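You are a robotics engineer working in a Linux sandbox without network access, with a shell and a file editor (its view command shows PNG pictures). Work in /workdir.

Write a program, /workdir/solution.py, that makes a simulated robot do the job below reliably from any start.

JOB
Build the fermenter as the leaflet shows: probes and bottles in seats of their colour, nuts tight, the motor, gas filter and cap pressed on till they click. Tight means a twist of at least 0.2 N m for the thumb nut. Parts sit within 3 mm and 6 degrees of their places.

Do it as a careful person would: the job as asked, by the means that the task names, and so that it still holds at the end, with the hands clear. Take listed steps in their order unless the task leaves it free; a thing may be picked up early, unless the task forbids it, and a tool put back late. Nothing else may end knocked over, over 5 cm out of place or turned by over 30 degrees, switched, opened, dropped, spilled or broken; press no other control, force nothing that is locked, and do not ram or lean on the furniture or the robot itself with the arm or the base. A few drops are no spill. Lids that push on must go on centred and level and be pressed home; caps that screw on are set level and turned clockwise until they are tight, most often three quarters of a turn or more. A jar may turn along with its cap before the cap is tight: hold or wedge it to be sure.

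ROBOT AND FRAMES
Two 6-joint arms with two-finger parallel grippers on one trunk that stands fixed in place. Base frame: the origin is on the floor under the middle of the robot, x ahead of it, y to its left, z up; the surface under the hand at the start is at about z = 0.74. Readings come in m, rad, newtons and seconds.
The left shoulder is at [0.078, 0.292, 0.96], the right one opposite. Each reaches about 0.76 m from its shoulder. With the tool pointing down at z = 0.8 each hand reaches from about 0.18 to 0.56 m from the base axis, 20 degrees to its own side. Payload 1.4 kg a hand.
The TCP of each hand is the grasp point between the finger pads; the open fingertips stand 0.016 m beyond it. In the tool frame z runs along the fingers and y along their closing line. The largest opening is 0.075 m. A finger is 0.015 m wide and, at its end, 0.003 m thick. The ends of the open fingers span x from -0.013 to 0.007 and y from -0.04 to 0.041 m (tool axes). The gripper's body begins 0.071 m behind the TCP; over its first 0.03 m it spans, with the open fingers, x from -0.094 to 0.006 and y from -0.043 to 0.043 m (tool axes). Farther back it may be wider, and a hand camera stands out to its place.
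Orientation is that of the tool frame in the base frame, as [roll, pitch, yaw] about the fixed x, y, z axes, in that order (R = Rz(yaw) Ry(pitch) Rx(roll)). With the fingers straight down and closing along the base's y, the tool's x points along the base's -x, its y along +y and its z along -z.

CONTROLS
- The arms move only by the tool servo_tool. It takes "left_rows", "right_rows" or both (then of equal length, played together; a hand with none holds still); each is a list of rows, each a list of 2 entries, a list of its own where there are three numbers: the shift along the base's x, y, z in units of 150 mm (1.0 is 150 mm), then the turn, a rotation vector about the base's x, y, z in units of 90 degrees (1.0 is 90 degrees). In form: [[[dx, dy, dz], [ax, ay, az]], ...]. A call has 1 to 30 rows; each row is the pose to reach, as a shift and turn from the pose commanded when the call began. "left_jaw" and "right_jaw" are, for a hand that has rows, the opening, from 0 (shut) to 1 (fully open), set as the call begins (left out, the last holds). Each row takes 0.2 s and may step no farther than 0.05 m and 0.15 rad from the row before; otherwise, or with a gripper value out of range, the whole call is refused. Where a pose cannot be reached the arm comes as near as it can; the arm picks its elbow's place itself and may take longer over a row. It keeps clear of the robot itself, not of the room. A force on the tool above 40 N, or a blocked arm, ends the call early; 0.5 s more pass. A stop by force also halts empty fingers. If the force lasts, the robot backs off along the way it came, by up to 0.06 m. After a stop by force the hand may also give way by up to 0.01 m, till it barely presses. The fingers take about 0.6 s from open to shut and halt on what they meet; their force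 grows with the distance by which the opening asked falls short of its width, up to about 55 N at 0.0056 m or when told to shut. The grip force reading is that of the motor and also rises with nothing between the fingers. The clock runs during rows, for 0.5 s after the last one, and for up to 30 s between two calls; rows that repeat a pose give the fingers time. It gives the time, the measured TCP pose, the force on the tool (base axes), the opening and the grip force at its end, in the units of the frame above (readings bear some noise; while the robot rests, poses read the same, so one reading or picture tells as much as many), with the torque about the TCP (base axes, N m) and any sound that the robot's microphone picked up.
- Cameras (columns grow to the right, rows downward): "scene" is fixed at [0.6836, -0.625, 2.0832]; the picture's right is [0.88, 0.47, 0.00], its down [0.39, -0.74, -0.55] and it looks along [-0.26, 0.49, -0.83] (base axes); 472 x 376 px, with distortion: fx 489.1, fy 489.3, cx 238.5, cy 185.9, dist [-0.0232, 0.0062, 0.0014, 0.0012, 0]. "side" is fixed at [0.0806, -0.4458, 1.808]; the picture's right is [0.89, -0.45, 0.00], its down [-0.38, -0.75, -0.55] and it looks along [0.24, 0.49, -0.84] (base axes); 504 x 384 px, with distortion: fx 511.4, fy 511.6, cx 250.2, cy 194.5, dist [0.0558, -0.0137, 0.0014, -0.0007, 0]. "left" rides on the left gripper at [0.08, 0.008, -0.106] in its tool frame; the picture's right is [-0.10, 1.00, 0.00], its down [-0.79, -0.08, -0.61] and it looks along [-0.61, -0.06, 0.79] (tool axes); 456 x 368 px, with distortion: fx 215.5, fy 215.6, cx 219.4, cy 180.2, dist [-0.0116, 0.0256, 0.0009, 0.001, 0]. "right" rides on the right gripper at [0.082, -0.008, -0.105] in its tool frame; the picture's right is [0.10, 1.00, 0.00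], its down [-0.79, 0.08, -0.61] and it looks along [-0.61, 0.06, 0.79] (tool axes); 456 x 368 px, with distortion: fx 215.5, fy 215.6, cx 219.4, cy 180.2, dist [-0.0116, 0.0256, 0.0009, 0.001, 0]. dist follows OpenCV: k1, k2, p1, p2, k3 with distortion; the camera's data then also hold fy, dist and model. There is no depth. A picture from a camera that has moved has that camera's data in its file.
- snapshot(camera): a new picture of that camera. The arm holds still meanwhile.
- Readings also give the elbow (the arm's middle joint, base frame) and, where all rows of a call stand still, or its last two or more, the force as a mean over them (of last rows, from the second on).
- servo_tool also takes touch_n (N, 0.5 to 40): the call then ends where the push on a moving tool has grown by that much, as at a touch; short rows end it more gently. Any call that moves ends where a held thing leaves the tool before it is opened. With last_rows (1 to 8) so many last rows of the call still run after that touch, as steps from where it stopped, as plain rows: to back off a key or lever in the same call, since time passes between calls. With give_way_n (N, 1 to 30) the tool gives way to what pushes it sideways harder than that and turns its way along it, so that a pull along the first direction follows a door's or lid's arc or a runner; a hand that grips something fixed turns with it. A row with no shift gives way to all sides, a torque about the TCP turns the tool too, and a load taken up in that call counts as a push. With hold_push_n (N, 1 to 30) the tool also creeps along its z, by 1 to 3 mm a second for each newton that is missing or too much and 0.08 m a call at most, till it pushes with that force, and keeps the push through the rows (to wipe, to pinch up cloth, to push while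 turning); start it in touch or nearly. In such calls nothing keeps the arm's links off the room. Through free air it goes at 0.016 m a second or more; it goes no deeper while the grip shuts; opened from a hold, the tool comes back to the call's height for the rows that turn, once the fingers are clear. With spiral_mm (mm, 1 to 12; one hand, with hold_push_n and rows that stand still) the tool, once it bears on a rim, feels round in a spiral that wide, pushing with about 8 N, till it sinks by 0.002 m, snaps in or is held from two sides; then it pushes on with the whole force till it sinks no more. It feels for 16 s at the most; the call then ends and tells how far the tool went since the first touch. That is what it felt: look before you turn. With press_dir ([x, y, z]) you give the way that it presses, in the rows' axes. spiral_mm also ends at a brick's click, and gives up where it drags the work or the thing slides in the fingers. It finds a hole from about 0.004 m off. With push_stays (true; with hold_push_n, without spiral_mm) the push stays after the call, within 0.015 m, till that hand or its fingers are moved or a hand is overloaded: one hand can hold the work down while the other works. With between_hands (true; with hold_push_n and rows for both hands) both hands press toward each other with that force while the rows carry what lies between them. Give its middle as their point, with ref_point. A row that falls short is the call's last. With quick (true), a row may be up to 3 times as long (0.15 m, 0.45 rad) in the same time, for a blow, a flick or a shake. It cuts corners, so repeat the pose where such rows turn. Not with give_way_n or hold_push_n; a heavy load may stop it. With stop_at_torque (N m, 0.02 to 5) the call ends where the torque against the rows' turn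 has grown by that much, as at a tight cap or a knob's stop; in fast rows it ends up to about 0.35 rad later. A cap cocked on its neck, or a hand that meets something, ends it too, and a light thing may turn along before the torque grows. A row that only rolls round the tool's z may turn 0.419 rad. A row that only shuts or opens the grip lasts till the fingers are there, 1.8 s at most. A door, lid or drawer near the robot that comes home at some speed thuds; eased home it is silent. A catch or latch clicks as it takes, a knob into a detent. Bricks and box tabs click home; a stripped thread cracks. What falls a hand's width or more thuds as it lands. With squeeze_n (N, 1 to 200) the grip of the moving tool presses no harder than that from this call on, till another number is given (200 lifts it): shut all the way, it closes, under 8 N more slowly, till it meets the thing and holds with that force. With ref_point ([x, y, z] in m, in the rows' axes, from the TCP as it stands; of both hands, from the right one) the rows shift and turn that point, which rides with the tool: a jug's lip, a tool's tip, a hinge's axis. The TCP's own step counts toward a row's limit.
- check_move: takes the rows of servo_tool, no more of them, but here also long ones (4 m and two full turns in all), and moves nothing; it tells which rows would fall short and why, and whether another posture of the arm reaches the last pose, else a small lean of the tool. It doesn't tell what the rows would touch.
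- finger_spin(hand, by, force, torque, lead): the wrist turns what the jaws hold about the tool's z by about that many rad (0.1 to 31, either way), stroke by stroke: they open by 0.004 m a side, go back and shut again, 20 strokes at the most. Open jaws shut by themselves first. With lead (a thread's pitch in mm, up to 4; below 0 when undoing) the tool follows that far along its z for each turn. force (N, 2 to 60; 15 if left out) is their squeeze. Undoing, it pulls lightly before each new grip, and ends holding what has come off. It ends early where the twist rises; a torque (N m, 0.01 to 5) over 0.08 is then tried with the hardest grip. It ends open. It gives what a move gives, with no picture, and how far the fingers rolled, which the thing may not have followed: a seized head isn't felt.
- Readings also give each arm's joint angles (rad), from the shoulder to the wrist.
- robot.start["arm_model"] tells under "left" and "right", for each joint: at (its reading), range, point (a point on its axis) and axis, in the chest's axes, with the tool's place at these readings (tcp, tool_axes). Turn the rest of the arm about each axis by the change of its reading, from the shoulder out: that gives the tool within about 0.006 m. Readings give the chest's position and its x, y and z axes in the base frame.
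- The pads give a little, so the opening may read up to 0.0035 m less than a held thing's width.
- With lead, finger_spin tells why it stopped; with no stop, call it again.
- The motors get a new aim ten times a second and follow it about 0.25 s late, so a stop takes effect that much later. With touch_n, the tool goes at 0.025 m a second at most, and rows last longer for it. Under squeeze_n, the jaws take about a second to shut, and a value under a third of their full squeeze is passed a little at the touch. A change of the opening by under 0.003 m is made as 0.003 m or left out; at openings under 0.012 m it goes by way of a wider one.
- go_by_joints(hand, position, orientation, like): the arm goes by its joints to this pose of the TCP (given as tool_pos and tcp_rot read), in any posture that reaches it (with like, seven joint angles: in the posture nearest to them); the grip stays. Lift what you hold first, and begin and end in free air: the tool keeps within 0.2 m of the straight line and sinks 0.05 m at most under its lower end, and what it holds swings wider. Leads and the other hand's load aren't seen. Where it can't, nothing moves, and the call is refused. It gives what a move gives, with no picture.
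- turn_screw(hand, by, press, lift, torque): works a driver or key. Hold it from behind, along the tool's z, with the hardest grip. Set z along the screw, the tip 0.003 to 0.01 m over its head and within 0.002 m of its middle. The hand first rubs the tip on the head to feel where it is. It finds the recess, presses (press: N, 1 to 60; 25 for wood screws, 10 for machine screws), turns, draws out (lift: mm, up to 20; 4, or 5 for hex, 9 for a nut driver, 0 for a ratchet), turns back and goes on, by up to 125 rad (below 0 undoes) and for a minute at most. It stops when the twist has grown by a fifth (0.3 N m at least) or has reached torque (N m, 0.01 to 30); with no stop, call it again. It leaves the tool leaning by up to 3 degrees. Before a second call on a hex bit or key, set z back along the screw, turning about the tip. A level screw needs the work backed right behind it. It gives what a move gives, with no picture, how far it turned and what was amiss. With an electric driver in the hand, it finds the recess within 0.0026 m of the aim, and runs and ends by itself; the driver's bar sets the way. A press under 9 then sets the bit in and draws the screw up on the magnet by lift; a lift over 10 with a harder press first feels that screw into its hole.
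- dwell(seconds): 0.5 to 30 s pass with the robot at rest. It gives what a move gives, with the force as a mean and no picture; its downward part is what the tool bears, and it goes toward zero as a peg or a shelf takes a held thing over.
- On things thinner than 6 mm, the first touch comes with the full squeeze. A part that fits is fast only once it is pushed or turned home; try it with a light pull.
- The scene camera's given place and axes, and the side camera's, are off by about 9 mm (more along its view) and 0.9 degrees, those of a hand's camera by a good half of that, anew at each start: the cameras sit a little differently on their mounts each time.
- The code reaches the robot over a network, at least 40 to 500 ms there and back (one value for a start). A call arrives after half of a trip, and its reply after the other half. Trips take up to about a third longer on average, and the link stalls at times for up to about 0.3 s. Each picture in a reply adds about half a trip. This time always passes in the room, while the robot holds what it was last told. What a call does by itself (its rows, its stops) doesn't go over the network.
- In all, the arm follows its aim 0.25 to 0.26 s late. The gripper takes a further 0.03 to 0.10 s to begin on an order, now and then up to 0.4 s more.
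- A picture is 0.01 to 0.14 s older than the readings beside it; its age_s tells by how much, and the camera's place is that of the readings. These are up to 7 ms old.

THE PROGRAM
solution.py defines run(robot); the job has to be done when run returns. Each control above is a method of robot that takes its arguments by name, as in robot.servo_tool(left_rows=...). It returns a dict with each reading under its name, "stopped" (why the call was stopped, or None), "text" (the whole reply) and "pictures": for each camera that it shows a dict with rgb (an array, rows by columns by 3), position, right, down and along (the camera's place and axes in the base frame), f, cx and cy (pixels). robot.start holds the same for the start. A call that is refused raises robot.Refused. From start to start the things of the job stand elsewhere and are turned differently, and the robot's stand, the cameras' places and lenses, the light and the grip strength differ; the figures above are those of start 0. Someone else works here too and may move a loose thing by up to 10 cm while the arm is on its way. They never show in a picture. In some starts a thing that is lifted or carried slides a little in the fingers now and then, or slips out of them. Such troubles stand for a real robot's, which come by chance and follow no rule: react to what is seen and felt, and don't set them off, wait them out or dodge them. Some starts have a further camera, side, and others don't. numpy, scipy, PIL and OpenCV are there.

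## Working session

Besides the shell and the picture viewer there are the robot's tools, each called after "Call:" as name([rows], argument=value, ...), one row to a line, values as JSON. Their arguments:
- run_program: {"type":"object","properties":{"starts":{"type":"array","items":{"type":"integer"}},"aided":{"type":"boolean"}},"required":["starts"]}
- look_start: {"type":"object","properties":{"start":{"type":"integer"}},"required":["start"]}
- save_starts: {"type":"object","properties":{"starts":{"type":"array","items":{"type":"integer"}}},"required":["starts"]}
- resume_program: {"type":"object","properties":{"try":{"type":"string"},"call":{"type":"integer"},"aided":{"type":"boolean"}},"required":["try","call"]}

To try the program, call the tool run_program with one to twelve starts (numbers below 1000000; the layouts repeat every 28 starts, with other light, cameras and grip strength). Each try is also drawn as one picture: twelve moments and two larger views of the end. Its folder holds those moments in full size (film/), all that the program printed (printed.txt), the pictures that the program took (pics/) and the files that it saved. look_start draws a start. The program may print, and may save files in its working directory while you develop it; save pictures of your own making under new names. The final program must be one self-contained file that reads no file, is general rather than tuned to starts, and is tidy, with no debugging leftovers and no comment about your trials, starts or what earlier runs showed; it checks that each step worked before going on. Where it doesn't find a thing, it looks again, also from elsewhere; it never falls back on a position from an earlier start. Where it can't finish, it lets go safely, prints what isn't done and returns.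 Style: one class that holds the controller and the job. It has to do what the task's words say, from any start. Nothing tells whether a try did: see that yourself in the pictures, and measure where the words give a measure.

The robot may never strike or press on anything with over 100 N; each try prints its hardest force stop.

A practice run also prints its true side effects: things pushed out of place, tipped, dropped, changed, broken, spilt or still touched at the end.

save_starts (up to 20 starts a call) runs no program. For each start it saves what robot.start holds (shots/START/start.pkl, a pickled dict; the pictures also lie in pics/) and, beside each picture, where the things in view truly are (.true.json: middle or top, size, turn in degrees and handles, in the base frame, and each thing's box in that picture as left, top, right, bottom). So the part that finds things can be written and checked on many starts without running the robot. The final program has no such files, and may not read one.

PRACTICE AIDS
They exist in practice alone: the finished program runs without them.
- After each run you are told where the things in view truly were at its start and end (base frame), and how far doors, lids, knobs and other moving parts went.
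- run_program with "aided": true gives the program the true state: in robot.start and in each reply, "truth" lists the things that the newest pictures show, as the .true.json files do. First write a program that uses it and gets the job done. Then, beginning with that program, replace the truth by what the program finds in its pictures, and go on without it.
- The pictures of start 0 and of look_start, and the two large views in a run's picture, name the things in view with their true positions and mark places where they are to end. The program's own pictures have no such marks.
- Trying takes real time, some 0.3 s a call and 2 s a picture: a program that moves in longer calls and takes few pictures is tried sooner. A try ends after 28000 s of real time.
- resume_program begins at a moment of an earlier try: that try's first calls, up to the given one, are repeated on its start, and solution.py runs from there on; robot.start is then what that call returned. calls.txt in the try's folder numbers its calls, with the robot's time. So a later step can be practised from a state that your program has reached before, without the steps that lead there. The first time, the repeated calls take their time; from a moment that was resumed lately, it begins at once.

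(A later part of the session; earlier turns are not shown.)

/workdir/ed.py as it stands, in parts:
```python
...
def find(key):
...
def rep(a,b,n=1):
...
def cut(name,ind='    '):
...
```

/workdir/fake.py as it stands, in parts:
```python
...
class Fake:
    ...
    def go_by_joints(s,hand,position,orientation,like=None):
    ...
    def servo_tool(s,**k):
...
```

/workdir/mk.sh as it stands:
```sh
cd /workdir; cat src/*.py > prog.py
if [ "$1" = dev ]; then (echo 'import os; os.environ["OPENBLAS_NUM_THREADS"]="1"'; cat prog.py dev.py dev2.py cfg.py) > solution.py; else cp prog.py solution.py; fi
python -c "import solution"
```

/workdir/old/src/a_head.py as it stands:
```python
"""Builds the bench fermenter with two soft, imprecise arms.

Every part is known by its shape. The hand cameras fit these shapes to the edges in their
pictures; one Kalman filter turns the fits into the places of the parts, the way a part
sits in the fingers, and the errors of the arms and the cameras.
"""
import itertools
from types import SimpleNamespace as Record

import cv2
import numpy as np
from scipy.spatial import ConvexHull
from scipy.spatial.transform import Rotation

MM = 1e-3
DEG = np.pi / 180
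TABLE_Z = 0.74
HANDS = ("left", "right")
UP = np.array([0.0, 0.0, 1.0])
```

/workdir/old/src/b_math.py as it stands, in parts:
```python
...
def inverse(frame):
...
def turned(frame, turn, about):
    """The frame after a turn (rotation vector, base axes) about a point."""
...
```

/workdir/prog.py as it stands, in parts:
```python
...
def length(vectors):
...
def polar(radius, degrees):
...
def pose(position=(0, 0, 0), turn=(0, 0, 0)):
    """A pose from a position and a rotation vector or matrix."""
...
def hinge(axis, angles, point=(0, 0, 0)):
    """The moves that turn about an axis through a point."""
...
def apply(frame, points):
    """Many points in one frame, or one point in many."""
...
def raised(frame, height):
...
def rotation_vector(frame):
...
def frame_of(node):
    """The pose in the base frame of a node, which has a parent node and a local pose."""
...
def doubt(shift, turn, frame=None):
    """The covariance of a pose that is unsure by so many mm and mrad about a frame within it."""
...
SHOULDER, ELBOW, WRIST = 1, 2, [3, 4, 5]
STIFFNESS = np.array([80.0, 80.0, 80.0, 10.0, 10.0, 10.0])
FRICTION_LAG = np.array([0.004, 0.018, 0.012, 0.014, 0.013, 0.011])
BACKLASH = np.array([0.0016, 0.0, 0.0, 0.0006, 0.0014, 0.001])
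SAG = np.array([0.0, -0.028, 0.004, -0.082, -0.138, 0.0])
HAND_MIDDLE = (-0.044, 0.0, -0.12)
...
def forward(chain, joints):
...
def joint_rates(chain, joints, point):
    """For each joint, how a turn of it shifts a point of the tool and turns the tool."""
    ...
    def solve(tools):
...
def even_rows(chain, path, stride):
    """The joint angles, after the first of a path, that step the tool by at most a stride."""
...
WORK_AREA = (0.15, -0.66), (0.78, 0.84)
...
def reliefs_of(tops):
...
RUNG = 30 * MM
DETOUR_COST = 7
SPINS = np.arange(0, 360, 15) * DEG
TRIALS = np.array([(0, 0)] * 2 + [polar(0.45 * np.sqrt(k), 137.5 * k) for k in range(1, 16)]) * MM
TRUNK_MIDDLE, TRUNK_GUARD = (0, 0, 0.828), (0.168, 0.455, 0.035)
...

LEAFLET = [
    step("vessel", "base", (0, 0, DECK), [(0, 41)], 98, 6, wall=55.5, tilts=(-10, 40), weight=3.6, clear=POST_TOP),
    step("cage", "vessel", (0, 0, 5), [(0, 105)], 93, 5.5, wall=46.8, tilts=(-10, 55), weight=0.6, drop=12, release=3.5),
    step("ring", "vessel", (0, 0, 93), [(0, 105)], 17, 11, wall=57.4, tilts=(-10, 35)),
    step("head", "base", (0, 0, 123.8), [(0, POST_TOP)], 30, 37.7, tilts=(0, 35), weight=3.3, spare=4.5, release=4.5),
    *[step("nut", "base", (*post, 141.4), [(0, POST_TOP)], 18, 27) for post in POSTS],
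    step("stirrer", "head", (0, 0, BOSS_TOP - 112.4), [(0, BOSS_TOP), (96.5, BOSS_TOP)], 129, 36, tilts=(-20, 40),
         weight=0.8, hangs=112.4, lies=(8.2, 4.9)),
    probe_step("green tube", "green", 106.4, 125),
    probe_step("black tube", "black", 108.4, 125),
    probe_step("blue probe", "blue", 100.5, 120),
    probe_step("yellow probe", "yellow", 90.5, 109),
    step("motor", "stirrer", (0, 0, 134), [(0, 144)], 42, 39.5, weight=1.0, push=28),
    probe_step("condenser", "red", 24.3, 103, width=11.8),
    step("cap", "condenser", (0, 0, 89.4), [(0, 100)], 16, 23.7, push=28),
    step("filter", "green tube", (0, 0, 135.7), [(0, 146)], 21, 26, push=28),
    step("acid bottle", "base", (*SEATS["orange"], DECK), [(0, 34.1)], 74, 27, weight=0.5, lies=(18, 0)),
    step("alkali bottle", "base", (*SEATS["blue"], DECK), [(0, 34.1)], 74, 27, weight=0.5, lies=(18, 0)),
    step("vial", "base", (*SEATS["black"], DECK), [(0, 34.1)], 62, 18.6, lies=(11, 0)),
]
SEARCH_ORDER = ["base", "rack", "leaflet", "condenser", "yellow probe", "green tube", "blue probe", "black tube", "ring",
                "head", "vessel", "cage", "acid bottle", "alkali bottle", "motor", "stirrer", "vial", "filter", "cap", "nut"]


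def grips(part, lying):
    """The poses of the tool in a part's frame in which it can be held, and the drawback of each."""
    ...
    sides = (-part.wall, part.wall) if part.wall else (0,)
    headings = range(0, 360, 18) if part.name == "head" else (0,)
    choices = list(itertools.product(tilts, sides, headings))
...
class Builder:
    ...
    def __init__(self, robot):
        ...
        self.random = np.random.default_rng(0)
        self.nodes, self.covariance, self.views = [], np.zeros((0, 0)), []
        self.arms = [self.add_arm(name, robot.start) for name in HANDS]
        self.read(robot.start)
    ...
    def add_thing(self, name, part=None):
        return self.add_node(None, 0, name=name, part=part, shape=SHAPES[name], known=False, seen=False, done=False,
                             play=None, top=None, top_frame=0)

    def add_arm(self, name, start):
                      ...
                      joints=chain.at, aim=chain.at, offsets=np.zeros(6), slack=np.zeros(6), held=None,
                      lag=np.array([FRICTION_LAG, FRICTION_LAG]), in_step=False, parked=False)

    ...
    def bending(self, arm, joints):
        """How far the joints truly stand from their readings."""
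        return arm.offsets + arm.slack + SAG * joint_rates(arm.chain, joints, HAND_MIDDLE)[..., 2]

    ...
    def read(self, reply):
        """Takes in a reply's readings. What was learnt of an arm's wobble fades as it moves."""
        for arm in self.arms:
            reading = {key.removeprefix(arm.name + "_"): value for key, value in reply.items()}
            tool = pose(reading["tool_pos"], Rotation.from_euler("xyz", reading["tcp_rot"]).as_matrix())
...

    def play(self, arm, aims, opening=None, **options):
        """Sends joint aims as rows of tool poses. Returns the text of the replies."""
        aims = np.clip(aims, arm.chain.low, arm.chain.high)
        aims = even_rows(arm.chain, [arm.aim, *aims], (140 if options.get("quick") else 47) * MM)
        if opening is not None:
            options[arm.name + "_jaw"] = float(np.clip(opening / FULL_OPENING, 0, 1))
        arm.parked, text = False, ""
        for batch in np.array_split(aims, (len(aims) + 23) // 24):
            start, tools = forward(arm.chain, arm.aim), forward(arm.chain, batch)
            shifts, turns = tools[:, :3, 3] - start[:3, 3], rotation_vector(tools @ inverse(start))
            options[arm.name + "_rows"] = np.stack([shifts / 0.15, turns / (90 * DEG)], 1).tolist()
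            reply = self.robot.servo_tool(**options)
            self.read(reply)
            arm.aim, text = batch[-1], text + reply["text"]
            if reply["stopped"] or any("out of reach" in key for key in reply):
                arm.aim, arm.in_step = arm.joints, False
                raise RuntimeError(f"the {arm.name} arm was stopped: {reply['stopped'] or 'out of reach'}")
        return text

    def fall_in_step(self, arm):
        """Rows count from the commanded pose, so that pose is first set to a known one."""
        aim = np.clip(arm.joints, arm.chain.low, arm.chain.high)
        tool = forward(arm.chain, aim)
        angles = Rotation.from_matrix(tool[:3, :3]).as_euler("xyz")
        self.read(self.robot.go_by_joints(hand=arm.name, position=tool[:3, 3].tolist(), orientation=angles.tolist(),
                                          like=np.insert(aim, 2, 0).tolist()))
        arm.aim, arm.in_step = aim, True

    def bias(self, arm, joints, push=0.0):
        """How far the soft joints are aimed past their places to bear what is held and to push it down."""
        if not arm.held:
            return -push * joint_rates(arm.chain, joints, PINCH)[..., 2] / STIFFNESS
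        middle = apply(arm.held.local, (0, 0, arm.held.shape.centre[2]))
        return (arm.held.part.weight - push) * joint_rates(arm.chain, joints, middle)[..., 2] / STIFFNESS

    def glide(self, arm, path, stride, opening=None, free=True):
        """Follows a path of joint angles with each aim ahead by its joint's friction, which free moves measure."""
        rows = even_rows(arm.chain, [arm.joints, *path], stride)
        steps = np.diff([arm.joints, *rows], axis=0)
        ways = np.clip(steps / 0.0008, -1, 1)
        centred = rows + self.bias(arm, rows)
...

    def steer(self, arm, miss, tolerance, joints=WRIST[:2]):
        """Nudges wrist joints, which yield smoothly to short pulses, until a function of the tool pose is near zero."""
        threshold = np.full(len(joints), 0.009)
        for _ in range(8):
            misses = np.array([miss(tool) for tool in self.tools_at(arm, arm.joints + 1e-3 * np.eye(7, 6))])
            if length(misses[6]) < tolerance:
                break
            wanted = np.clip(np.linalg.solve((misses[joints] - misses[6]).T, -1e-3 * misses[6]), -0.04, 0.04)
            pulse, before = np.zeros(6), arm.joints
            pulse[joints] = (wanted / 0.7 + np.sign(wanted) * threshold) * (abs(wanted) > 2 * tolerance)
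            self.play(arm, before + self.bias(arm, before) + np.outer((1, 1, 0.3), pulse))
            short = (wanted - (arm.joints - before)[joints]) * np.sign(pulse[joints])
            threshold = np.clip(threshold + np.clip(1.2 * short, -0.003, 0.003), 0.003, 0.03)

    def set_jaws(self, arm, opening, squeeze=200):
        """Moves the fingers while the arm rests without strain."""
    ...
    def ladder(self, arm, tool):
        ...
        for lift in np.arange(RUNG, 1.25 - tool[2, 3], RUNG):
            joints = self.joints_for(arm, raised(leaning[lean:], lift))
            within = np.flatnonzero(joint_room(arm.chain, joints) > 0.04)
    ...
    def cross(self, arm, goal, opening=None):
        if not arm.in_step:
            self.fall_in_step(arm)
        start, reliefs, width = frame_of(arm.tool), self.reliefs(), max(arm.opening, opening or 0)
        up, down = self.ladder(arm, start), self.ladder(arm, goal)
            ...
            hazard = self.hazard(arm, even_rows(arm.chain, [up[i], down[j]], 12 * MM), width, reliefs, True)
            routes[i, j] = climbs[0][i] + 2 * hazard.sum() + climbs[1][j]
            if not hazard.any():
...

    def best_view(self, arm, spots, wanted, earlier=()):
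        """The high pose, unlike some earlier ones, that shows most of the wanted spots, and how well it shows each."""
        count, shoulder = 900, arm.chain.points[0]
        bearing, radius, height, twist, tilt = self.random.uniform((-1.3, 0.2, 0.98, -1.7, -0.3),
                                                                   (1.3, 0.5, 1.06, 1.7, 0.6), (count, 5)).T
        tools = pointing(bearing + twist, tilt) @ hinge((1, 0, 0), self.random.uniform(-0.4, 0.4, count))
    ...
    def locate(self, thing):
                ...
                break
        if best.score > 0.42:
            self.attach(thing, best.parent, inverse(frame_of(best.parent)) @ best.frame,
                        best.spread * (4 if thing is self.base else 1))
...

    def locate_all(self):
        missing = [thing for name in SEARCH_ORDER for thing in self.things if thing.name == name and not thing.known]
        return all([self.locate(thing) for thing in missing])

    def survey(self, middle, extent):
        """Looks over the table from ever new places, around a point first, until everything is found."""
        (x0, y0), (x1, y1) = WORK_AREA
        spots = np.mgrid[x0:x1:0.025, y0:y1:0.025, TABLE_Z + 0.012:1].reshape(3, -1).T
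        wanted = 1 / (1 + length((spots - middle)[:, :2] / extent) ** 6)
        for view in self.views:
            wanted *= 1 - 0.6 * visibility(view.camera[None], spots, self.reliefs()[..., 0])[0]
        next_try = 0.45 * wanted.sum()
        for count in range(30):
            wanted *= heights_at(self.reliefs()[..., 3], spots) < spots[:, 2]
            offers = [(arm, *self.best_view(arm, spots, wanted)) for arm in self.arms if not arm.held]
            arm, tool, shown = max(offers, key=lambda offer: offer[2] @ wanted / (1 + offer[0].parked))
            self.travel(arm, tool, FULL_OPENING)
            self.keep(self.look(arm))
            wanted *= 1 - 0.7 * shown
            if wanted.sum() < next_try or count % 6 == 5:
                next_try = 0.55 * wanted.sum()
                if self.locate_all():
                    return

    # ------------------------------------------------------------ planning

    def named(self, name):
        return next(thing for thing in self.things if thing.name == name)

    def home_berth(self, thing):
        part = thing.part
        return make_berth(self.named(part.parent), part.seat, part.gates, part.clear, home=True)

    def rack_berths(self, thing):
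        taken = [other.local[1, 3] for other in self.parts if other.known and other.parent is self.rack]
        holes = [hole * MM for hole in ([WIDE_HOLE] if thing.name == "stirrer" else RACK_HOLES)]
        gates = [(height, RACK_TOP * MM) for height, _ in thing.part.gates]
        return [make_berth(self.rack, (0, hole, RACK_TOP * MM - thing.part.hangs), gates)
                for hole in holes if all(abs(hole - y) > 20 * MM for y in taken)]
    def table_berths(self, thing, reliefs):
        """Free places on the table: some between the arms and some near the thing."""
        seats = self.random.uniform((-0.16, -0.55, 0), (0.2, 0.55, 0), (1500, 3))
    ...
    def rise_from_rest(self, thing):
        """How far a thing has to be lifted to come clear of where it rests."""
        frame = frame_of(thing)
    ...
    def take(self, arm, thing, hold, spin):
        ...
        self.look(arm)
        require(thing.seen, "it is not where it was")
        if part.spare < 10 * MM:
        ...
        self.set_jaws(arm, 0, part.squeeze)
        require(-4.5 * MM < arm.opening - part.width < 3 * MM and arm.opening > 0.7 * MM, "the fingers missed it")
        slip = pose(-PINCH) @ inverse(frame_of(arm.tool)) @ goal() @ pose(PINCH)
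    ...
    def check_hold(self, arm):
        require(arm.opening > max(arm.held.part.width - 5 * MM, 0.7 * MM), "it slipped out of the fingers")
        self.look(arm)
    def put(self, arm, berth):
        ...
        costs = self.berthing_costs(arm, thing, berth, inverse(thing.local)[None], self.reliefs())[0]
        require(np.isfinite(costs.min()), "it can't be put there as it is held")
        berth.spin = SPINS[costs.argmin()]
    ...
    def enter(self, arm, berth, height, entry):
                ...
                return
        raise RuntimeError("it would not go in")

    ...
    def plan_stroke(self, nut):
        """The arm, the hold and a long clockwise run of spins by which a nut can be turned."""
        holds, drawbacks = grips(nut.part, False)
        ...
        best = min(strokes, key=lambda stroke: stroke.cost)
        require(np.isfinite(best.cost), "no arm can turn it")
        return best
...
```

```bash
cd /workdir && cp -r src old/src_ctx4 && cat > e1.py <<'E'
from ed import *
rep('''FRICTION_LAG = np.array([0.004, 0.018, 0.012, 0.014, 0.013, 0.011])
''','''FRICTION_LAG = np.array([0.004, 0.0, 0.002, 0.014, 0.015, 0.013])
LAG_PER_LEVER = np.array([0.0, 0.05, 0.048, 0.0, 0.0, 0.0])
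DROOP_PER_LEVER = np.array([0.0, 0.005, 0.012, 0.0, 0.0, 0.0])
''')
rep('SAG = np.array','SAG_PER_LEVER = np.array'); rep('arm.slack + SAG *','arm.slack + SAG_PER_LEVER *')
rep('''lag=np.array([FRICTION_LAG, FRICTION_LAG]), in_step=False, parked=False)''','''drag=np.ones((2, 6)), breakaway=None, calls_in_step=None, parked=False)''')
rep('''        self.nodes, self.covariance, self.views = [], np.zeros((0, 0)), []
''','''        self.nodes, self.covariance, self.views, self.clicked = [], np.zeros((0, 0)), [], False
''')
rep('''fades as it moves."""
''','''fades as it moves."""
        self.clicked |= any(sound in str(reply.get("heard")) for sound in ("snap", "click"))
''')
cut('bias')
put('''
    def play(self, arm, aims, opening=None, **options):
        """Sends joint aims as rows of tool poses."""
        if arm.calls_in_step is None:
            self.fall_in_step(arm)
        aims = np.clip(aims, arm.chain.low, arm.chain.high)
        aims = even_rows(arm.chain, [arm.aim, *aims], (140 if options.get("quick") else 47) * MM)
        if opening is not None:
            options[arm.name + "_jaw"] = float(np.clip(opening / FULL_OPENING, 0, 1))
        arm.parked = False
        for batch in np.array_split(aims, (len(aims) + 29) // 30):
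            start, tools = forward(arm.chain, arm.aim), forward(arm.chain, batch)
            shifts, turns = tools[:, :3, 3] - start[:3, 3], rotation_vector(tools @ inverse(start))
            options[arm.name + "_rows"] = np.stack([shifts / 0.15, turns / (90 * DEG)], 1).tolist()
            reply = self.robot.servo_tool(**options)
            self.read(reply)
            arm.aim, arm.calls_in_step = batch[-1], arm.calls_in_step + 1
            if reply["stopped"] or any("out of reach" in key for key in reply):
                arm.calls_in_step = None
                raise RuntimeError(f"the {arm.name} arm was stopped: {reply['stopped'] or 'out of reach'}")

    def fall_in_step(self, arm):
        """Rows count from the commanded pose, which is never read, so now and then it is set to a known one."""
        arm.aim, arm.calls_in_step = np.clip(self.aims_for(arm, arm.joints), arm.chain.low, arm.chain.high), 0
        tool = forward(arm.chain, arm.aim)
        angles = Rotation.from_matrix(tool[:3, :3]).as_euler("xyz")
        try:
            self.read(self.robot.go_by_joints(hand=arm.name, position=tool[:3, 3].tolist(),
                                              orientation=angles.tolist(), like=np.insert(arm.aim, 2, 0).tolist()))
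        except self.robot.Refused:
            arm.calls_in_step = CALLS_IN_STEP

    def aims_for(self, arm, joints, ways=0.0, push=0.0):
        """Where the soft joints are aimed so as to bear what is held, push down, and slide some ways."""
        weight, middle = 0.0, PINCH
        if arm.held:
            weight, middle = arm.held.part.weight, apply(arm.held.local, UP * arm.held.shape.centre[2])
        strain = (weight - push) * joint_rates(arm.chain, joints, middle)[..., 2] / STIFFNESS
        levers = joint_rates(arm.chain, joints, HAND_MIDDLE)[..., 2]
        lag = (FRICTION_LAG + LAG_PER_LEVER * abs(levers)) * (1 + weight / 25) * np.where(ways > 0, *arm.drag)
        return joints + strain + DROOP_PER_LEVER * levers + ways * lag

    def glide(self, arm, path, stride, opening=None, free=True):
        """Follows a path of joint angles with each aim ahead by its joint's friction, which free moves measure."""
        rows = even_rows(arm.chain, [arm.joints, *path], stride)
        steps = np.diff([arm.joints, *rows], axis=0)
        aims, rest = self.aims_for(arm, rows, np.clip(steps / 0.0008, -1, 1)), self.aims_for(arm, rows[-1])
        self.play(arm, [*aims, aims[-1], aims[-1], rest], opening)
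        if free and len(rows) > 2:
            steady = np.array([(steps[-3:] > 0.004).all(0), (steps[-3:] < -0.004).all(0)])
            short = np.clip((rows[-1] - arm.joints) / (aims[-1] - rest + 1e-9), -0.4, 0.4)
            arm.drag = np.clip(arm.drag + (0.1 if arm.held else 0.3) * short * steady, 0.3, 2)
''')
put('''
    def steer(self, arm, miss, tolerance, joints=WRIST[:2]):
        """Nudges wrist joints, which yield smoothly to short pulses, till a function of the tool pose is near zero."""
        for count in range(8):
            misses = np.array([miss(tool) for tool in self.tools_at(arm, arm.joints + 1e-3 * np.eye(7, 6))])
            if length(misses[6]) < tolerance * (1 + count / 8):
                break
            wanted, before = np.zeros(6), arm.joints
            wanted[joints] = np.clip(np.linalg.solve((misses[joints] - misses[6]).T, -1e-3 * misses[6]), -0.04, 0.04)
            ways = np.sign(wanted) * (abs(wanted) > min(2 * tolerance, 0.9 * abs(wanted).max()))
            pulse = ways * (abs(wanted) / 0.7 + np.where(ways > 0, *arm.breakaway))
            self.play(arm, self.aims_for(arm, before) + np.outer((1, 1, 0.3), pulse))
            short = np.clip(1.1 * (wanted - arm.joints + before) * ways, -0.005, 0.005)
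            arm.breakaway = np.clip(arm.breakaway + short * [ways > 0, ways < 0], 0.001, 0.03)
''')
rep('''        if not arm.in_step:
            self.fall_in_step(arm)
        start, reliefs''','''        if arm.calls_in_step is None or arm.calls_in_step >= CALLS_IN_STEP:
            self.fall_in_step(arm)
        arm.breakaway = np.full((2, 6), 0.009 + 0.001 * (arm.held.part.weight if arm.held else 0))
        start, reliefs''')
rep('2 * hazard.sum()','5 * hazard.sum()')
rep('joints_for(arm, raised(leaning[lean:], lift))','joints_for(arm, lifted(leaning[lean:], lift))')
rep('''DETOUR_COST = 7
''','''DETOUR_COST = 7
CALLS_IN_STEP = 12
''')
E
python e1.py && cat > src/i_job.py <<'E'

    # ------------------------------------------------------------ planning

    def named(self, name):
        return next(thing for thing in self.things if thing.name == name)

    def home_berth(self, thing):
        part = thing.part
        return make_berth(self.named(part.parent), pose(part.seat), part.gates, part.clear, home=True)

    def final_frame(self, thing):
        return self.final_frame(self.named(thing.part.parent)) @ pose(thing.part.seat) if thing.part else frame_of(thing)

    def rack_berths(self, thing):
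        taken = [other.local[1, 3] for other in self.parts if other.known and other.parent is self.rack]
        holes = [hole * MM for hole in ([WIDE_HOLE] if thing.name == "stirrer" else RACK_HOLES)]
        gates = [(height, RACK_TOP * MM) for height, _ in thing.part.gates]
        return [make_berth(self.rack, pose((0, hole, RACK_TOP * MM - thing.part.hangs)), gates)
                for hole in holes if all(abs(hole - y) > 20 * MM for y in taken)]

    def table_berths(self, thing, reliefs):
        """Free places on the table: some between the arms and some near the thing."""
        seats = self.random.uniform((-0.2, -0.6, 0), (0.2, 0.55, 0), (1500, 3))
        spots, radius = apply(frame_of(self.base), seats), thing.shape.high[0]
        rim = np.array([(*polar(radius * share, angle), 0) for share in (0.5, 1) for angle in range(0, 360, 30)])
        free = heights_at(reliefs[..., -1], spots[:, None] + rim).max(1) < TABLE_Z + MM
        free &= spots[:, 0] - radius > 0.2
        shared = np.max([length(spots - arm.chain.points[0]) for arm in self.arms], 0)
        berths = []
        for distance, count in ((shared, 10), (length(spots - frame_of(thing)[:3, 3]), 5)):
            for _ in range(count):
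                if free.any():
                    seat = seats[np.where(free, distance, np.inf).argmin()]
                    free &= length(seats - seat) > 0.04
                    berths.append(make_berth(self.base, pose(seat)))
        return berths

    def handling_costs(self, arm, frames, holds, rise, opening, reliefs):
        """The cost of holding a part at a pose and above it, for each hold and each of some poses."""
        tools = (frames @ holds[:, None]).reshape(-1, 4, 4)
        costs = np.zeros(len(tools))
        for lift in (rise, 0, rise / 2):
            left = np.flatnonzero(np.isfinite(costs))
            if len(left):
                here = self.awkwardness(arm, lifted(tools[left], lift), opening, reliefs)
                costs[left] = np.maximum(costs[left], here)
        return costs.reshape(len(holds), -1)

    def berthing_costs(self, arm, thing, berth, holds, reliefs):
        part = thing.part
        spins, drop = SPINS[:1] if berth.home and part.keyed else SPINS, part.drop * berth.home
        return self.handling_costs(arm, raised(frame_of(berth), drop) @ hinge(UP, spins), holds, berth.rise - drop,
                                   part.width + part.release, reliefs)

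    def rise_from_rest(self, thing):
        """How far a thing has to be lifted to come clear of where it rests."""
        if thing.parent is self.rack:
            return thing.part.hangs + 12 * MM
        home = self.home_berth(thing)
        if home.parent.known and length(self.place_in(home, thing)[:2]) < 10 * MM:
            return home.rise
        return 30 * MM

    def takings(self, thing, frame, rise, reliefs, cramped=False):
        """For each arm and hold, the least cost of taking a thing at a pose, and the turn about it that does so.
        In a cramped place the fingers open less, and may come at a small thing aslant."""
        part = thing.part
        holds, drawbacks = grips(part, frame[2, 2] < 0.7)
        spins = np.arange(0, 360, 360 if part.keyed else 7.5 if cramped else 15)
        rolls = np.arange(-24, 25, 8) if cramped and thing.shape.reach < 30 * MM else [0]
        spins, rolls = np.transpose(list(itertools.product(spins, rolls)))
        turns = hinge(UP, spins * DEG) @ hinge((1, 0, 0), rolls * DEG, UP * part.pinch)
        opening = part.width + (min(part.spare, 9 * MM) if cramped else part.spare)
        costs = np.array([self.handling_costs(arm, frame @ turns, holds, rise, opening, reliefs) for arm in self.arms])
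        costs += drawbacks[:, None] + np.square(rolls / 12) + 2 * cramped
        return Record(holds=holds, costs=costs.min(2), turns=turns[costs.argmin(2)], opening=opening)

    def takings_from_rest(self, thing, reliefs):
        if any(arm.held is thing for arm in self.arms):
            costs = np.array([[0 if arm.held else np.inf] for arm in self.arms])
            return Record(holds=inverse(thing.local)[None], costs=costs, turns=costs, opening=None)
        place = thing, frame_of(thing), self.rise_from_rest(thing), reliefs
        roomy = self.takings(*place)
        if roomy.costs.min() < DETOUR_COST:
            return roomy
        return min(roomy, self.takings(*place, cramped=True), key=lambda takings: takings.costs.min())

    def best_move(self, thing, takings, berth, reliefs):
        costs = takings.costs.copy()
        for arm, cost in zip(self.arms, costs):
            usable = np.isfinite(cost)
            if usable.any():
                cost[usable] += self.berthing_costs(arm, thing, berth, takings.holds[usable], reliefs).min(1)
        side, hold = np.unravel_index(costs.argmin(), costs.shape)
        return Record(cost=costs.min(), arm=self.arms[side], hold=takings.holds[hold], turn=takings.turns[side, hold],
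                      opening=takings.opening, berth=berth)

    def plan(self, thing):
        """The arm, the hold and the berth for a thing's next move: home, or where it can be taken anew."""
        reliefs, home = self.reliefs(thing), self.home_berth(thing)
        takings = self.takings_from_rest(thing, reliefs)
        require(np.isfinite(takings.costs.min()), "no hand can get at it")
        best = self.best_move(thing, takings, home, reliefs)
        if best.cost > takings.costs.min() + DETOUR_COST + 2:
            holds = grips(thing.part, False)[0]
            onward = np.array([self.berthing_costs(arm, thing, home, holds, reliefs).min(1) for arm in self.arms])
            for berth in self.rack_berths(thing) if thing.part.hangs else self.table_berths(thing, reliefs):
                if best.cost < takings.costs.min() + onward.min() + DETOUR_COST + 2:
                    break
                move = self.best_move(thing, takings, berth, reliefs)
                if move.cost < best.cost:
                    anew = self.takings(thing, frame_of(berth), berth.rise, reliefs)
                    move.cost += DETOUR_COST + (anew.costs + onward).min()
                    best = min(best, move, key=lambda move: move.cost)
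        require(np.isfinite(best.cost), "no arm can bring it to its place")
        return best

    def plan_ahead(self, thing):
        """A move out of a place where the growing fermenter would keep the hands from a thing, if that pays."""
        later = self.reliefs(thing, self.parts[:self.parts.index(thing)])
        staying = self.takings_from_rest(thing, later).costs.min()
        if staying < 2 * DETOUR_COST:
            return None
        reliefs = self.reliefs(thing)
        takings = self.takings_from_rest(thing, reliefs)
        if not takings.costs.min() + DETOUR_COST < staying:
            return None
        moves = [self.best_move(thing, takings, berth, reliefs) for berth in self.table_berths(thing, reliefs)]
        for move in moves:
            move.cost += self.takings(thing, frame_of(move.berth), move.berth.rise, later).costs.min()
        return min((move for move in moves if move.cost < staying), key=lambda move: move.cost, default=None)

    # ------------------------------------------------------------ taking and putting

    def take(self, thing, move):
        arm, part, rise = move.arm, thing.part, self.rise_from_rest(thing)

        def goal(lift=0.0):
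            return lifted(frame_of(thing) @ move.turn @ move.hold, lift)

        def miss(tool):
            return apply(tool - goal(max(apply(tool - goal(), PINCH)[2], 0)), PINCH)[:2]

        over = apply(frame_of(thing), thing.shape.skin)[:, 2].max() - apply(goal(), PINCH)[2] + 14 * MM
        self.travel(arm, goal(over + 22 * MM), move.opening)
        self.look(arm)
        require(thing.seen, "it is not where it was")
        if move.opening < part.width + 10 * MM:
            self.slide(arm, goal(over + 3 * MM))
            self.look(arm)
            self.steer(arm, miss, 0.7 * MM)
        self.slide(arm, goal(), 7 * MM)
        if apply(frame_of(arm.tool) - goal(), PINCH)[2] > 2 * MM:
            self.dip(arm, PINCH, apply(frame_of(arm.tool) - goal(), PINCH)[2])
        require(apply(frame_of(arm.tool) - goal(), PINCH)[2] < 6 * MM, "the fingers met something")
        self.steer(arm, miss, MM)
        self.set_jaws(arm, 0, part.squeeze)
        require(self.is_gripped(arm, thing) and arm.opening < part.width + 3 * MM, "the fingers missed it")
        slip = pose(-PINCH) @ inverse(frame_of(arm.tool)) @ goal() @ pose(PINCH)
        pinch = pose(PINCH + slip[:3, 3] * (1, 0, 1), rotation_vector(slip) * (0, 1, 0))
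        local = pinch @ inverse(move.hold @ pose(PINCH))
        self.attach(thing, arm.tool, local, doubt(0.7, 25, move.hold @ pose(PINCH)))
        arm.held, thing.play = thing, doubt((3, 0.5, 3), (30, 90, 30), move.hold @ pose(PINCH))
        self.slide(arm, lifted(frame_of(arm.tool), rise), 15 * MM, free=False)
        self.check_hold(arm)

    def is_gripped(self, arm, thing):
        return arm.opening > max(thing.part.width - 5 * MM, MM)

    def check_hold(self, arm):
        require(self.is_gripped(arm, arm.held), "it slipped out of the fingers")
        self.look(arm)

    def put(self, arm, berth):
        thing = arm.held
        costs = self.berthing_costs(arm, thing, berth, inverse(thing.local)[None], self.reliefs())[0]
        require(np.isfinite(costs.min()), "it can't be put there as it is held")
        berth.spin, self.clicked = SPINS[costs.argmin()], False
        self.travel(arm, self.tool_over(berth, thing, berth.rise))
        self.check_hold(arm)
        for gate in berth.gates:
            entries = (self.enter(arm, berth, *gate, trial) for trial in range(len(TRIALS)))
            require(any(entered and (gate is not berth.gates[-1] or self.seat(arm, berth)) for entered in entries),
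                    "it would not go in")
        require(berth.gates or self.seat(arm, berth), "something is in the way")
        self.let_go(arm, berth)

    def tool_over(self, berth, thing, lift):
        return raised(frame_of(berth), lift) @ hinge(UP, berth.spin) @ inverse(thing.local)

    def place_in(self, berth, thing):
        return (frame_of(thing) - frame_of(berth))[:3, 3]

    def enter(self, arm, berth, height, entry, trial):
        """Tries to get the held part through a narrow place. The wrist aims it, a little aside in later trials.
        Then the shoulder alone dips it, since the other joints stick exactly where they are."""
        thing = arm.held
        keyed, spot = berth.home and thing.part.keyed, apply(thing.local, UP * height)

        def miss(tool):
            place = inverse(frame_of(berth)) @ tool @ thing.local
            sweep = joint_rates(arm.chain, arm.joints, spot)[SHOULDER, :3]
            landing = apply(place, UP * height) - sweep * (place[2, 3] - entry) / sweep[2]
            return np.r_[landing[:2] - TRIALS[trial], [0.08 * rotation_vector(place)[2]] * keyed]

        def gap():
            return self.place_in(berth, thing)[2] - entry

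        if not 0 < gap() < 25 * MM:
            self.slide(arm, self.tool_over(berth, thing, entry + 11 * MM), free=False)
        if gap() > 7 * MM:
            self.dip(arm, spot, gap() - 5 * MM)
        if trial % 3 < 2 - (trial > 2):
            self.steer(arm, miss, 1.2 * MM, WRIST[:2 + keyed])
            self.check_hold(arm)
        self.steer(arm, miss, thing.part.aim, WRIST[:2 + keyed])
        self.dip(arm, spot, gap() + 7 * MM)
        return gap() < -2.5 * MM

    def dip(self, arm, spot, depth):
        """Lowers a point of the tool by the shoulder alone."""
        shoulder = np.eye(6)[SHOULDER]
        angle = -depth / joint_rates(arm.chain, arm.joints, spot)[SHOULDER, 2]
        shares = np.r_[np.linspace(0, 1, int(depth / (4 * MM)) + 2)[1:], 1, 1]
        self.play(arm, self.aims_for(arm, arm.joints, shoulder) + np.outer(shares * angle, shoulder))

    def seat(self, arm, berth):
        """Takes the held part all the way down. Returns whether it got there, and clicked if it should."""
        thing, part = arm.held, arm.held.part
        drop, push = (part.drop, part.push) if berth.home else (0, 2)
        if berth.home and part.loose:
            self.slide(arm, self.tool_over(berth, thing, drop or 4 * MM), 8 * MM, free=False)
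            self.check_hold(arm)
            self.steer(arm, lambda tool: (tool @ thing.local - frame_of(berth))[:2, 3], 0.7 * MM)
        else:
            self.slide(arm, self.tool_over(berth, thing, 0), 8 * MM, free=False)
        if drop:
            return self.place_in(berth, thing)[2] < drop + 10 * MM
        self.press(arm, push)
        return self.clicked if push > 10 else self.place_in(berth, thing)[2] < 2.5 * MM

    def press(self, arm, force):
        """Pushes the held part straight down, harder and harder, up to a force or a click."""
        for push in np.linspace(0, force, int(force / 9) + 2)[1:]:
            ways = np.linalg.solve(joint_rates(arm.chain, arm.joints, PINCH).T, (0, 0, -1, 0, 0, 0))
            aim = self.aims_for(arm, arm.joints, np.clip(ways, -1, 1), push)
            self.play(arm, [*np.linspace(arm.aim, aim, 4)[1:], aim])
            if self.clicked:
                break
        self.play(arm, np.linspace(arm.aim, arm.joints, 3)[1:])

    def let_go(self, arm, berth):
        thing, part = arm.held, arm.held.part
        fall = self.place_in(berth, thing)[2] if berth.home and part.drop else 0
        local = inverse(frame_of(berth.parent)) @ raised(frame_of(thing), -fall)
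        self.set_jaws(arm, arm.opening + part.release)
        arm.held, thing.play = None, doubt(3, (30, 30, 30 * part.keyed), pose(UP * part.pinch))
        self.attach(thing, berth.parent, local, thing.play / 4)
        if berth.parent.part:
            self.covariance[berth.parent.slot, berth.parent.slot] += doubt((0.5, 0.5, 0.1), 1)
        self.slide(arm, raised(frame_of(arm.tool), thing.shape.height - part.pinch + 35 * MM), free=False)
        self.look(arm)

    # ------------------------------------------------------------ the nuts

    def plan_stroke(self, nut):
        """The arm, the hold and a long clockwise run of spins by which a nut can be turned."""
        holds, drawbacks = grips(nut.part, False)
        reliefs, strokes, counts = self.reliefs(nut), [], np.arange(1, 13)
        for arm in self.arms:
            for hold, drawback, costs in zip(holds, drawbacks,
                                             self.berthing_costs(arm, nut, self.home_berth(nut), holds, reliefs)):
                for first, spin in enumerate(SPINS):
                    cost = np.maximum.accumulate(np.roll(costs, -first))[counts] + drawback / 2 + 60 / counts
                    sweep = SPINS[counts[cost.argmin()]]
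                    strokes.append(Record(cost=cost.min() + arm.parked, arm=arm, hold=hold, middle=spin + sweep / 2,
                                          sweep=sweep))
        best = min(strokes, key=lambda stroke: stroke.cost)
        require(np.isfinite(best.cost), "no arm can turn it")
        return best

    def turn(self, arm, tools, opening=None, **options):
        """Sets the fingers, if an opening is given, then sweeps quickly through some tool poses."""
        path = self.joints_for(arm, tools)
        aims = self.aims_for(arm, path, np.clip(np.gradient(path, axis=0) / 0.0008, -1, 1))
        pause = [self.aims_for(arm, arm.joints)] * (0 if opening is None else 2)
        self.play(arm, [*pause, *aims, aims[-1], aims[-1]], opening, quick=True, **options)

    def screw(self, nut, turns, pace, squeeze):
        """Turns a nut clockwise stroke by stroke, by an angle of pace at a time. Returns whether it became tight."""
        stroke, berth = self.plan_stroke(nut), self.home_berth(nut)
        arm, opening = stroke.arm, nut.part.width + 12 * MM
        count = int(np.ceil(2 * np.pi * turns / stroke.sweep))
        sweep = 2 * np.pi * turns / count
        marks = stroke.middle + np.linspace(sweep, -sweep, int(sweep / pace) + 2) / 2

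        def tools(start, end):
            spins = np.linspace(start, end, int(abs(end - start) / 0.36) + 2)
            return raised(frame_of(berth), self.place_in(berth, nut)[2]) @ hinge(UP, spins) @ stroke.hold

        self.travel(arm, raised(tools(*marks[:2])[0], 30 * MM), opening)
        self.look(arm)
        self.slide(arm, tools(*marks[:2])[0], 7 * MM)
        for done, (start, end) in itertools.product(range(count), zip(marks, marks[1:])):
            if done and start == marks[0]:
                self.turn(arm, tools(marks[-1], start), opening, squeeze_n=200)
            self.turn(arm, tools(start, end), 0 if start == marks[0] else None, squeeze_n=squeeze)
            nut.local = raised(nut.local, THREAD_PITCH * (end - start) / (2 * np.pi))
            if arm.moment[2] > TIGHT_TWIST:
                break
        tight = arm.moment[2] > TIGHT_TWIST
        self.set_jaws(arm, opening)
        self.slide(arm, raised(frame_of(arm.tool), 30 * MM), free=False)
        self.covariance[nut.slot, nut.slot] += doubt((0.3, 0.3, 2), 5)
        self.look(arm)
        return tight

    def run_down(self, nut):
        """Runs a nut down till it nearly meets the head, which one tight nut alone would tip."""
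        for _ in range(4):
            gap = self.place_in(self.home_berth(nut), nut)[2] + THREAD_LENGTH
            if gap < 2 * MM:
                return
            self.screw(nut, min(gap, THREAD_LENGTH) / THREAD_PITCH - 0.35, np.inf, 15)
        raise RuntimeError("it does not run down its thread")

    def tighten(self, nuts):
        for nut in nuts:
            require(self.screw(nut, 3, 0.15, 30), "it does not get tight")

    # ------------------------------------------------------------ the job

    def lose(self, thing):
        self.attach(thing, self.base, inverse(frame_of(self.base)) @ frame_of(thing), 0)
        thing.known = False

    def recover(self, thing):
        """Gets the hands clear after a mishap and sees whether a thing is still held, still in its place, or lost."""
        for arm in self.arms:
            if arm.held and not self.is_gripped(arm, arm.held):
                self.lose(arm.held)
                arm.held = None
            if not arm.parked and not arm.held:
                self.set_jaws(arm, min(arm.opening + 5 * MM, FULL_OPENING))
                self.glide(arm, self.ladder(arm, frame_of(arm.tool))[:3], 20 * MM, free=False)
            if not arm.parked:
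                self.look(arm)
                if thing.known and not thing.seen and not thing.placed and not arm.held:
                    self.lose(thing)

    def persist(self, thing, action):
        """Does something to a thing, starting over from what the cameras show whenever it goes wrong."""
        for left in reversed(range(ATTEMPTS)):
            try:
                if left < ATTEMPTS - 1:
                    self.recover(thing)
                if not thing.known:
                    self.search(thing)
                return action(thing)
            except (RuntimeError, self.robot.Refused) as trouble:
                print(f"{thing.name}: {trouble}")
        raise RuntimeError(f"gave up on the {thing.name}")

    def carry(self, thing, move):
        if not move.arm.held:
            self.take(thing, move)
        self.put(move.arm, move.berth)

    def set_aside(self, thing):
        move = self.plan_ahead(thing)
        if move:
            self.carry(thing, move)

    def fit(self, thing):
        for _ in range(4):
            if not thing.placed:
                move = self.plan(thing)
                self.carry(thing, move)
                thing.placed = move.berth.home
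        require(thing.placed, "it does not sit in its place")
        if thing.name == "nut":
            self.run_down(thing)
            nuts = [other for other in self.parts if other.name == "nut"]
            if thing is nuts[-1]:
                self.tighten(nuts)
        thing.done = True

    def prepare(self):
        for arm in self.arms:
            tool = frame_of(arm.tool)
            if tool[2, 3] < 0.98:
                self.slide(arm, raised(tool, 0.99 - tool[2, 3]), 25 * MM)
        for arm in self.arms:
            self.calibrate(arm)
        self.locate(self.rack)
        self.locate(self.leaflet)
        self.survey(self.things, frame_of(self.base)[:3, 3], (0.33, 0.62), 20)

    def assemble(self):
        for thing in self.parts:
            if thing.name in ("vessel", "head") and not thing.done:
                for other in self.parts[self.parts.index(thing) + 1:]:
                    if other.known and other.parent is self.base:
                        self.persist(other, self.set_aside)
            self.persist(thing, self.fit)

    def build(self):
        self.prepare()
        self.assemble()
        for arm in self.arms:
            self.park(arm)


def run(robot):
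    Builder(robot).build()
E
cat > e2.py <<'E'
from ed import *
rep('known=False, seen=False, done=False,\n                             play=None,','known=False, seen=False, placed=False,\n                             done=False, hunch=None, play=None,')
put('''
    def reliefs(self, without=None, fitted=()):
        """Height maps of what stands on the table, as it is now or once some more parts are fitted."""
        things = [thing for thing in self.things if (thing.known or thing in fitted) and thing is not without
                  and all(thing is not arm.held for arm in self.arms)]
        for thing in things:
            frame = self.final_frame(thing) if thing in fitted else frame_of(thing)
            if abs((frame - thing.top_frame) * (0.1, 0.1, 0.1, 1)).max() > 0.5 * MM:
                thing.top, thing.top_frame = top_view(thing.shape, frame), frame
        return reliefs_of(thing.top for thing in things)
''')
rep('from types import SimpleNamespace as Record\n','')
rep('''UP = np.array([0.0, 0.0, 1.0])
''','''UP = np.array([0.0, 0.0, 1.0])
''')
rep('import itertools\n','import itertools\nfrom types import SimpleNamespace as Record\n')
rep('def best_view(self, arm, spots, wanted, earlier=()):','def best_view(self, arm, spots, wanted, earlier=(), low=0.98):')
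rep('''self.random.uniform((-1.3, 0.2, 0.98, -1.7, -0.3),
                                                                   (1.3, 0.5, 1.06, 1.7, 0.6), (count, 5)).T''','''self.random.uniform((-1.3, 0.2, low, -1.7, -0.3),
                                                                   (1.3, 0.5, low + 0.08, 1.7, 0.6), (count, 5)).T''')
rep('''        if best.score > 0.42:
''','''        thing.hunch = best.frame[:3, 3] if best.score > 0.2 else None
        if best.score > 0.42:
''')
put('''
    def locate_all(self):
        for name in SEARCH_ORDER:
            for thing in self.things:
                if thing.name == name and not thing.known:
                    self.locate(thing)

    def survey(self, sought, middle, extent, limit):
        """Looks over the table from ever new places, around a point first, until some things are found."""
        (x0, y0), (x1, y1) = WORK_AREA
        spots = np.mgrid[x0:x1:0.025, y0:y1:0.025, TABLE_Z + 0.012:1].reshape(3, -1).T
        wanted = 1 / (1 + length((spots - middle)[:, :2] / extent) ** 6)
        for view in self.views:
            wanted *= 1 - 0.6 * visibility(view.camera[None], spots, self.reliefs()[..., 0])[0]
        next_try = 0.45 * wanted.sum()
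        for count in range(limit):
            wanted *= heights_at(self.reliefs()[..., 3], spots) < spots[:, 2] + 5 * MM
            low = 0.89 if count > 10 and count % 2 else 0.98
            offers = [(arm, *self.best_view(arm, spots, wanted, low=low)) for arm in self.arms if not arm.held]
            arm, tool, shown = max(offers, key=lambda offer: offer[2] @ wanted / (1 + offer[0].parked))
            self.travel(arm, tool, FULL_OPENING)
            self.keep(self.look(arm))
            wanted *= 1 - 0.7 * shown
            if len(self.views) > 1 and (wanted.sum() < next_try or count % 5 == 4):
                self.locate_all()
                if all(thing.known for thing in sought):
                    return
                for thing in sought:
                    if not thing.known and thing.hunch is not None:
                        wanted[length(spots - thing.hunch).argsort()[:4]] += 0.1 * wanted.sum()
                next_try = 0.55 * wanted.sum()

    def search(self, thing):
        """Looks afresh for a thing, from where it was last known outward."""
        self.views = []
        self.survey([thing], frame_of(thing)[:3, 3], 0.12 if thing.parent else 1.0, 30)
        require(thing.known, "it is nowhere to be seen")
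''')
put('''
def step(name, parent, seat, gates, pinch, width, wall=0, tilts=(-20, 50), weight=0.2, push=4, lies=None, hangs=0,
         spare=18, clear=0, drop=0, squeeze=40, release=7, aim=0.3, keyed=False, loose=False):
    """One step of the leaflet.

    seat: where the part's foot ends, in the frame of its parent.
    gates: the narrow places on the way there, as (height on the part, height on the parent).
    pinch, width, wall: the height, thickness and distance from the axis of what the fingers take.
    tilts: how far the hand may lean against the part's axis.
    lies: the height of the foot and the slope of the axis when the part lies on its side.
    """
    return Record(name=name, parent=parent, seat=np.array(seat) * MM, gates=np.array(gates) * MM, pinch=pinch * MM,
                  width=width * MM, wall=wall * MM, tilts=tilts, weight=weight, push=push, hangs=hangs * MM,
                  spare=spare * MM, clear=clear * MM, drop=drop * MM, squeeze=squeeze, release=release * MM,
                  aim=aim * MM, keyed=keyed, loose=loose,
                  lies=[pose((-pinch * MM / 2, 0, lies[0] * MM), (0, (90 - lies[1]) * DEG, 0))] if lies else [])


def probe_step(name, paint, collar, pinch, lies, width=17.6, spare=18):
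    return step(name, "head", (*PORTS[paint], PORT_TOP - collar), [(0, PORT_TOP)], pinch, width, tilts=(-20, 55),
                hangs=collar, lies=lies, spare=spare)


def make_berth(parent, local, gates=(), clear=0.0, home=False):
    """A place to put a part, with its gates as (height on the part, lift at which it is met)."""
    gates = [(height, level - height - local[2, 3]) for height, level in gates]
    rise = max(clear - local[2, 3], 10 * MM, *(entry for _, entry in gates)) + 13 * MM
    return Record(parent=parent, local=local, gates=gates, rise=rise, home=home, spin=0.0)
''')
p=find('LEAFLET = ['); s=open(p).read(); a=s.index('LEAFLET = ['); b=s.index('SEARCH_ORDER')
s=s[:a]+'''LEAFLET = [
    step("vessel", "base", (0, 0, DECK), [(0, 41)], 98, 6, wall=55.5, tilts=(-10, 40), weight=3.6, clear=POST_TOP,
         aim=0.8, loose=True),
    step("cage", "vessel", (0, 0, 5), [(0, 105)], 93, 5.5, wall=46.8, tilts=(-10, 55), weight=0.6, drop=21, release=4,
         aim=1.2, loose=True),
    step("ring", "vessel", (0, 0, 93), [(0, 105)], 17, 11, wall=57.4, tilts=(-10, 35)),
    step("head", "base", (0, 0, 123.8), [(0, POST_TOP)], 30, 37.7, tilts=(0, 35), weight=3.3, spare=4.5, release=4.5,
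         aim=0.5, keyed=True),
    *[step("nut", "base", (*post, 141.4), [(0, POST_TOP)], 18, 27, lies=(13.2, 0)) for post in POSTS],
    step("stirrer", "head", (0, 0, BOSS_TOP - 112.4), [(0, BOSS_TOP), (96.5, BOSS_TOP)], 129, 36, tilts=(-20, 50),
         weight=0.8, hangs=112.4, lies=(8.2, 4.9), aim=0.4),
    probe_step("yellow probe", "yellow", 90.5, 109, (2.4, 4)),
    probe_step("green tube", "green", 106.4, 125, (4.6, 2.3)),
    probe_step("black tube", "black", 108.4, 125, (3, 3)),
    probe_step("blue probe", "blue", 100.5, 120, (4.9, 2.2)),
    step("motor", "stirrer", (0, 0, 134), [(0, 144)], 42, 39.5, weight=1.0, push=28, lies=(19.6, 0)),
    probe_step("condenser", "red", 24.3, 101, (11, 0), width=11.8, spare=6.5),
    step("cap", "condenser", (0, 0, 89.4), [(0, 100)], 16, 23.7, push=28, lies=(11.85, 0)),
    step("filter", "green tube", (0, 0, 135.7), [(0, 146)], 21, 26, push=28, lies=(7.3, 20)),
    step("acid bottle", "base", (*SEATS["orange"], DECK), [(0, 34.1)], 70, 36, weight=0.5, lies=(18, 0)),
    step("alkali bottle", "base", (*SEATS["blue"], DECK), [(0, 34.1)], 70, 36, weight=0.5, lies=(18, 0)),
    step("vial", "base", (*SEATS["black"], DECK), [(0, 34.1)], 60, 21.8, lies=(11, 0)),
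]
THREAD_PITCH, THREAD_LENGTH, TIGHT_TWIST = 1.25 * MM, 7.45 * MM, 0.42
'''+s[b:]
open(p,'w').write(s)
rep('range(0, 360, 18) if part.name == "head"','range(0, 360, 18) if part.keyed')
rep('CALLS_IN_STEP = 12\n','CALLS_IN_STEP = 12\nATTEMPTS = 8\n')
E
python e2.py; ./mk.sh; grep -n "Record" src/a_head.py
```

```text
8:from types import SimpleNamespace as Record
```

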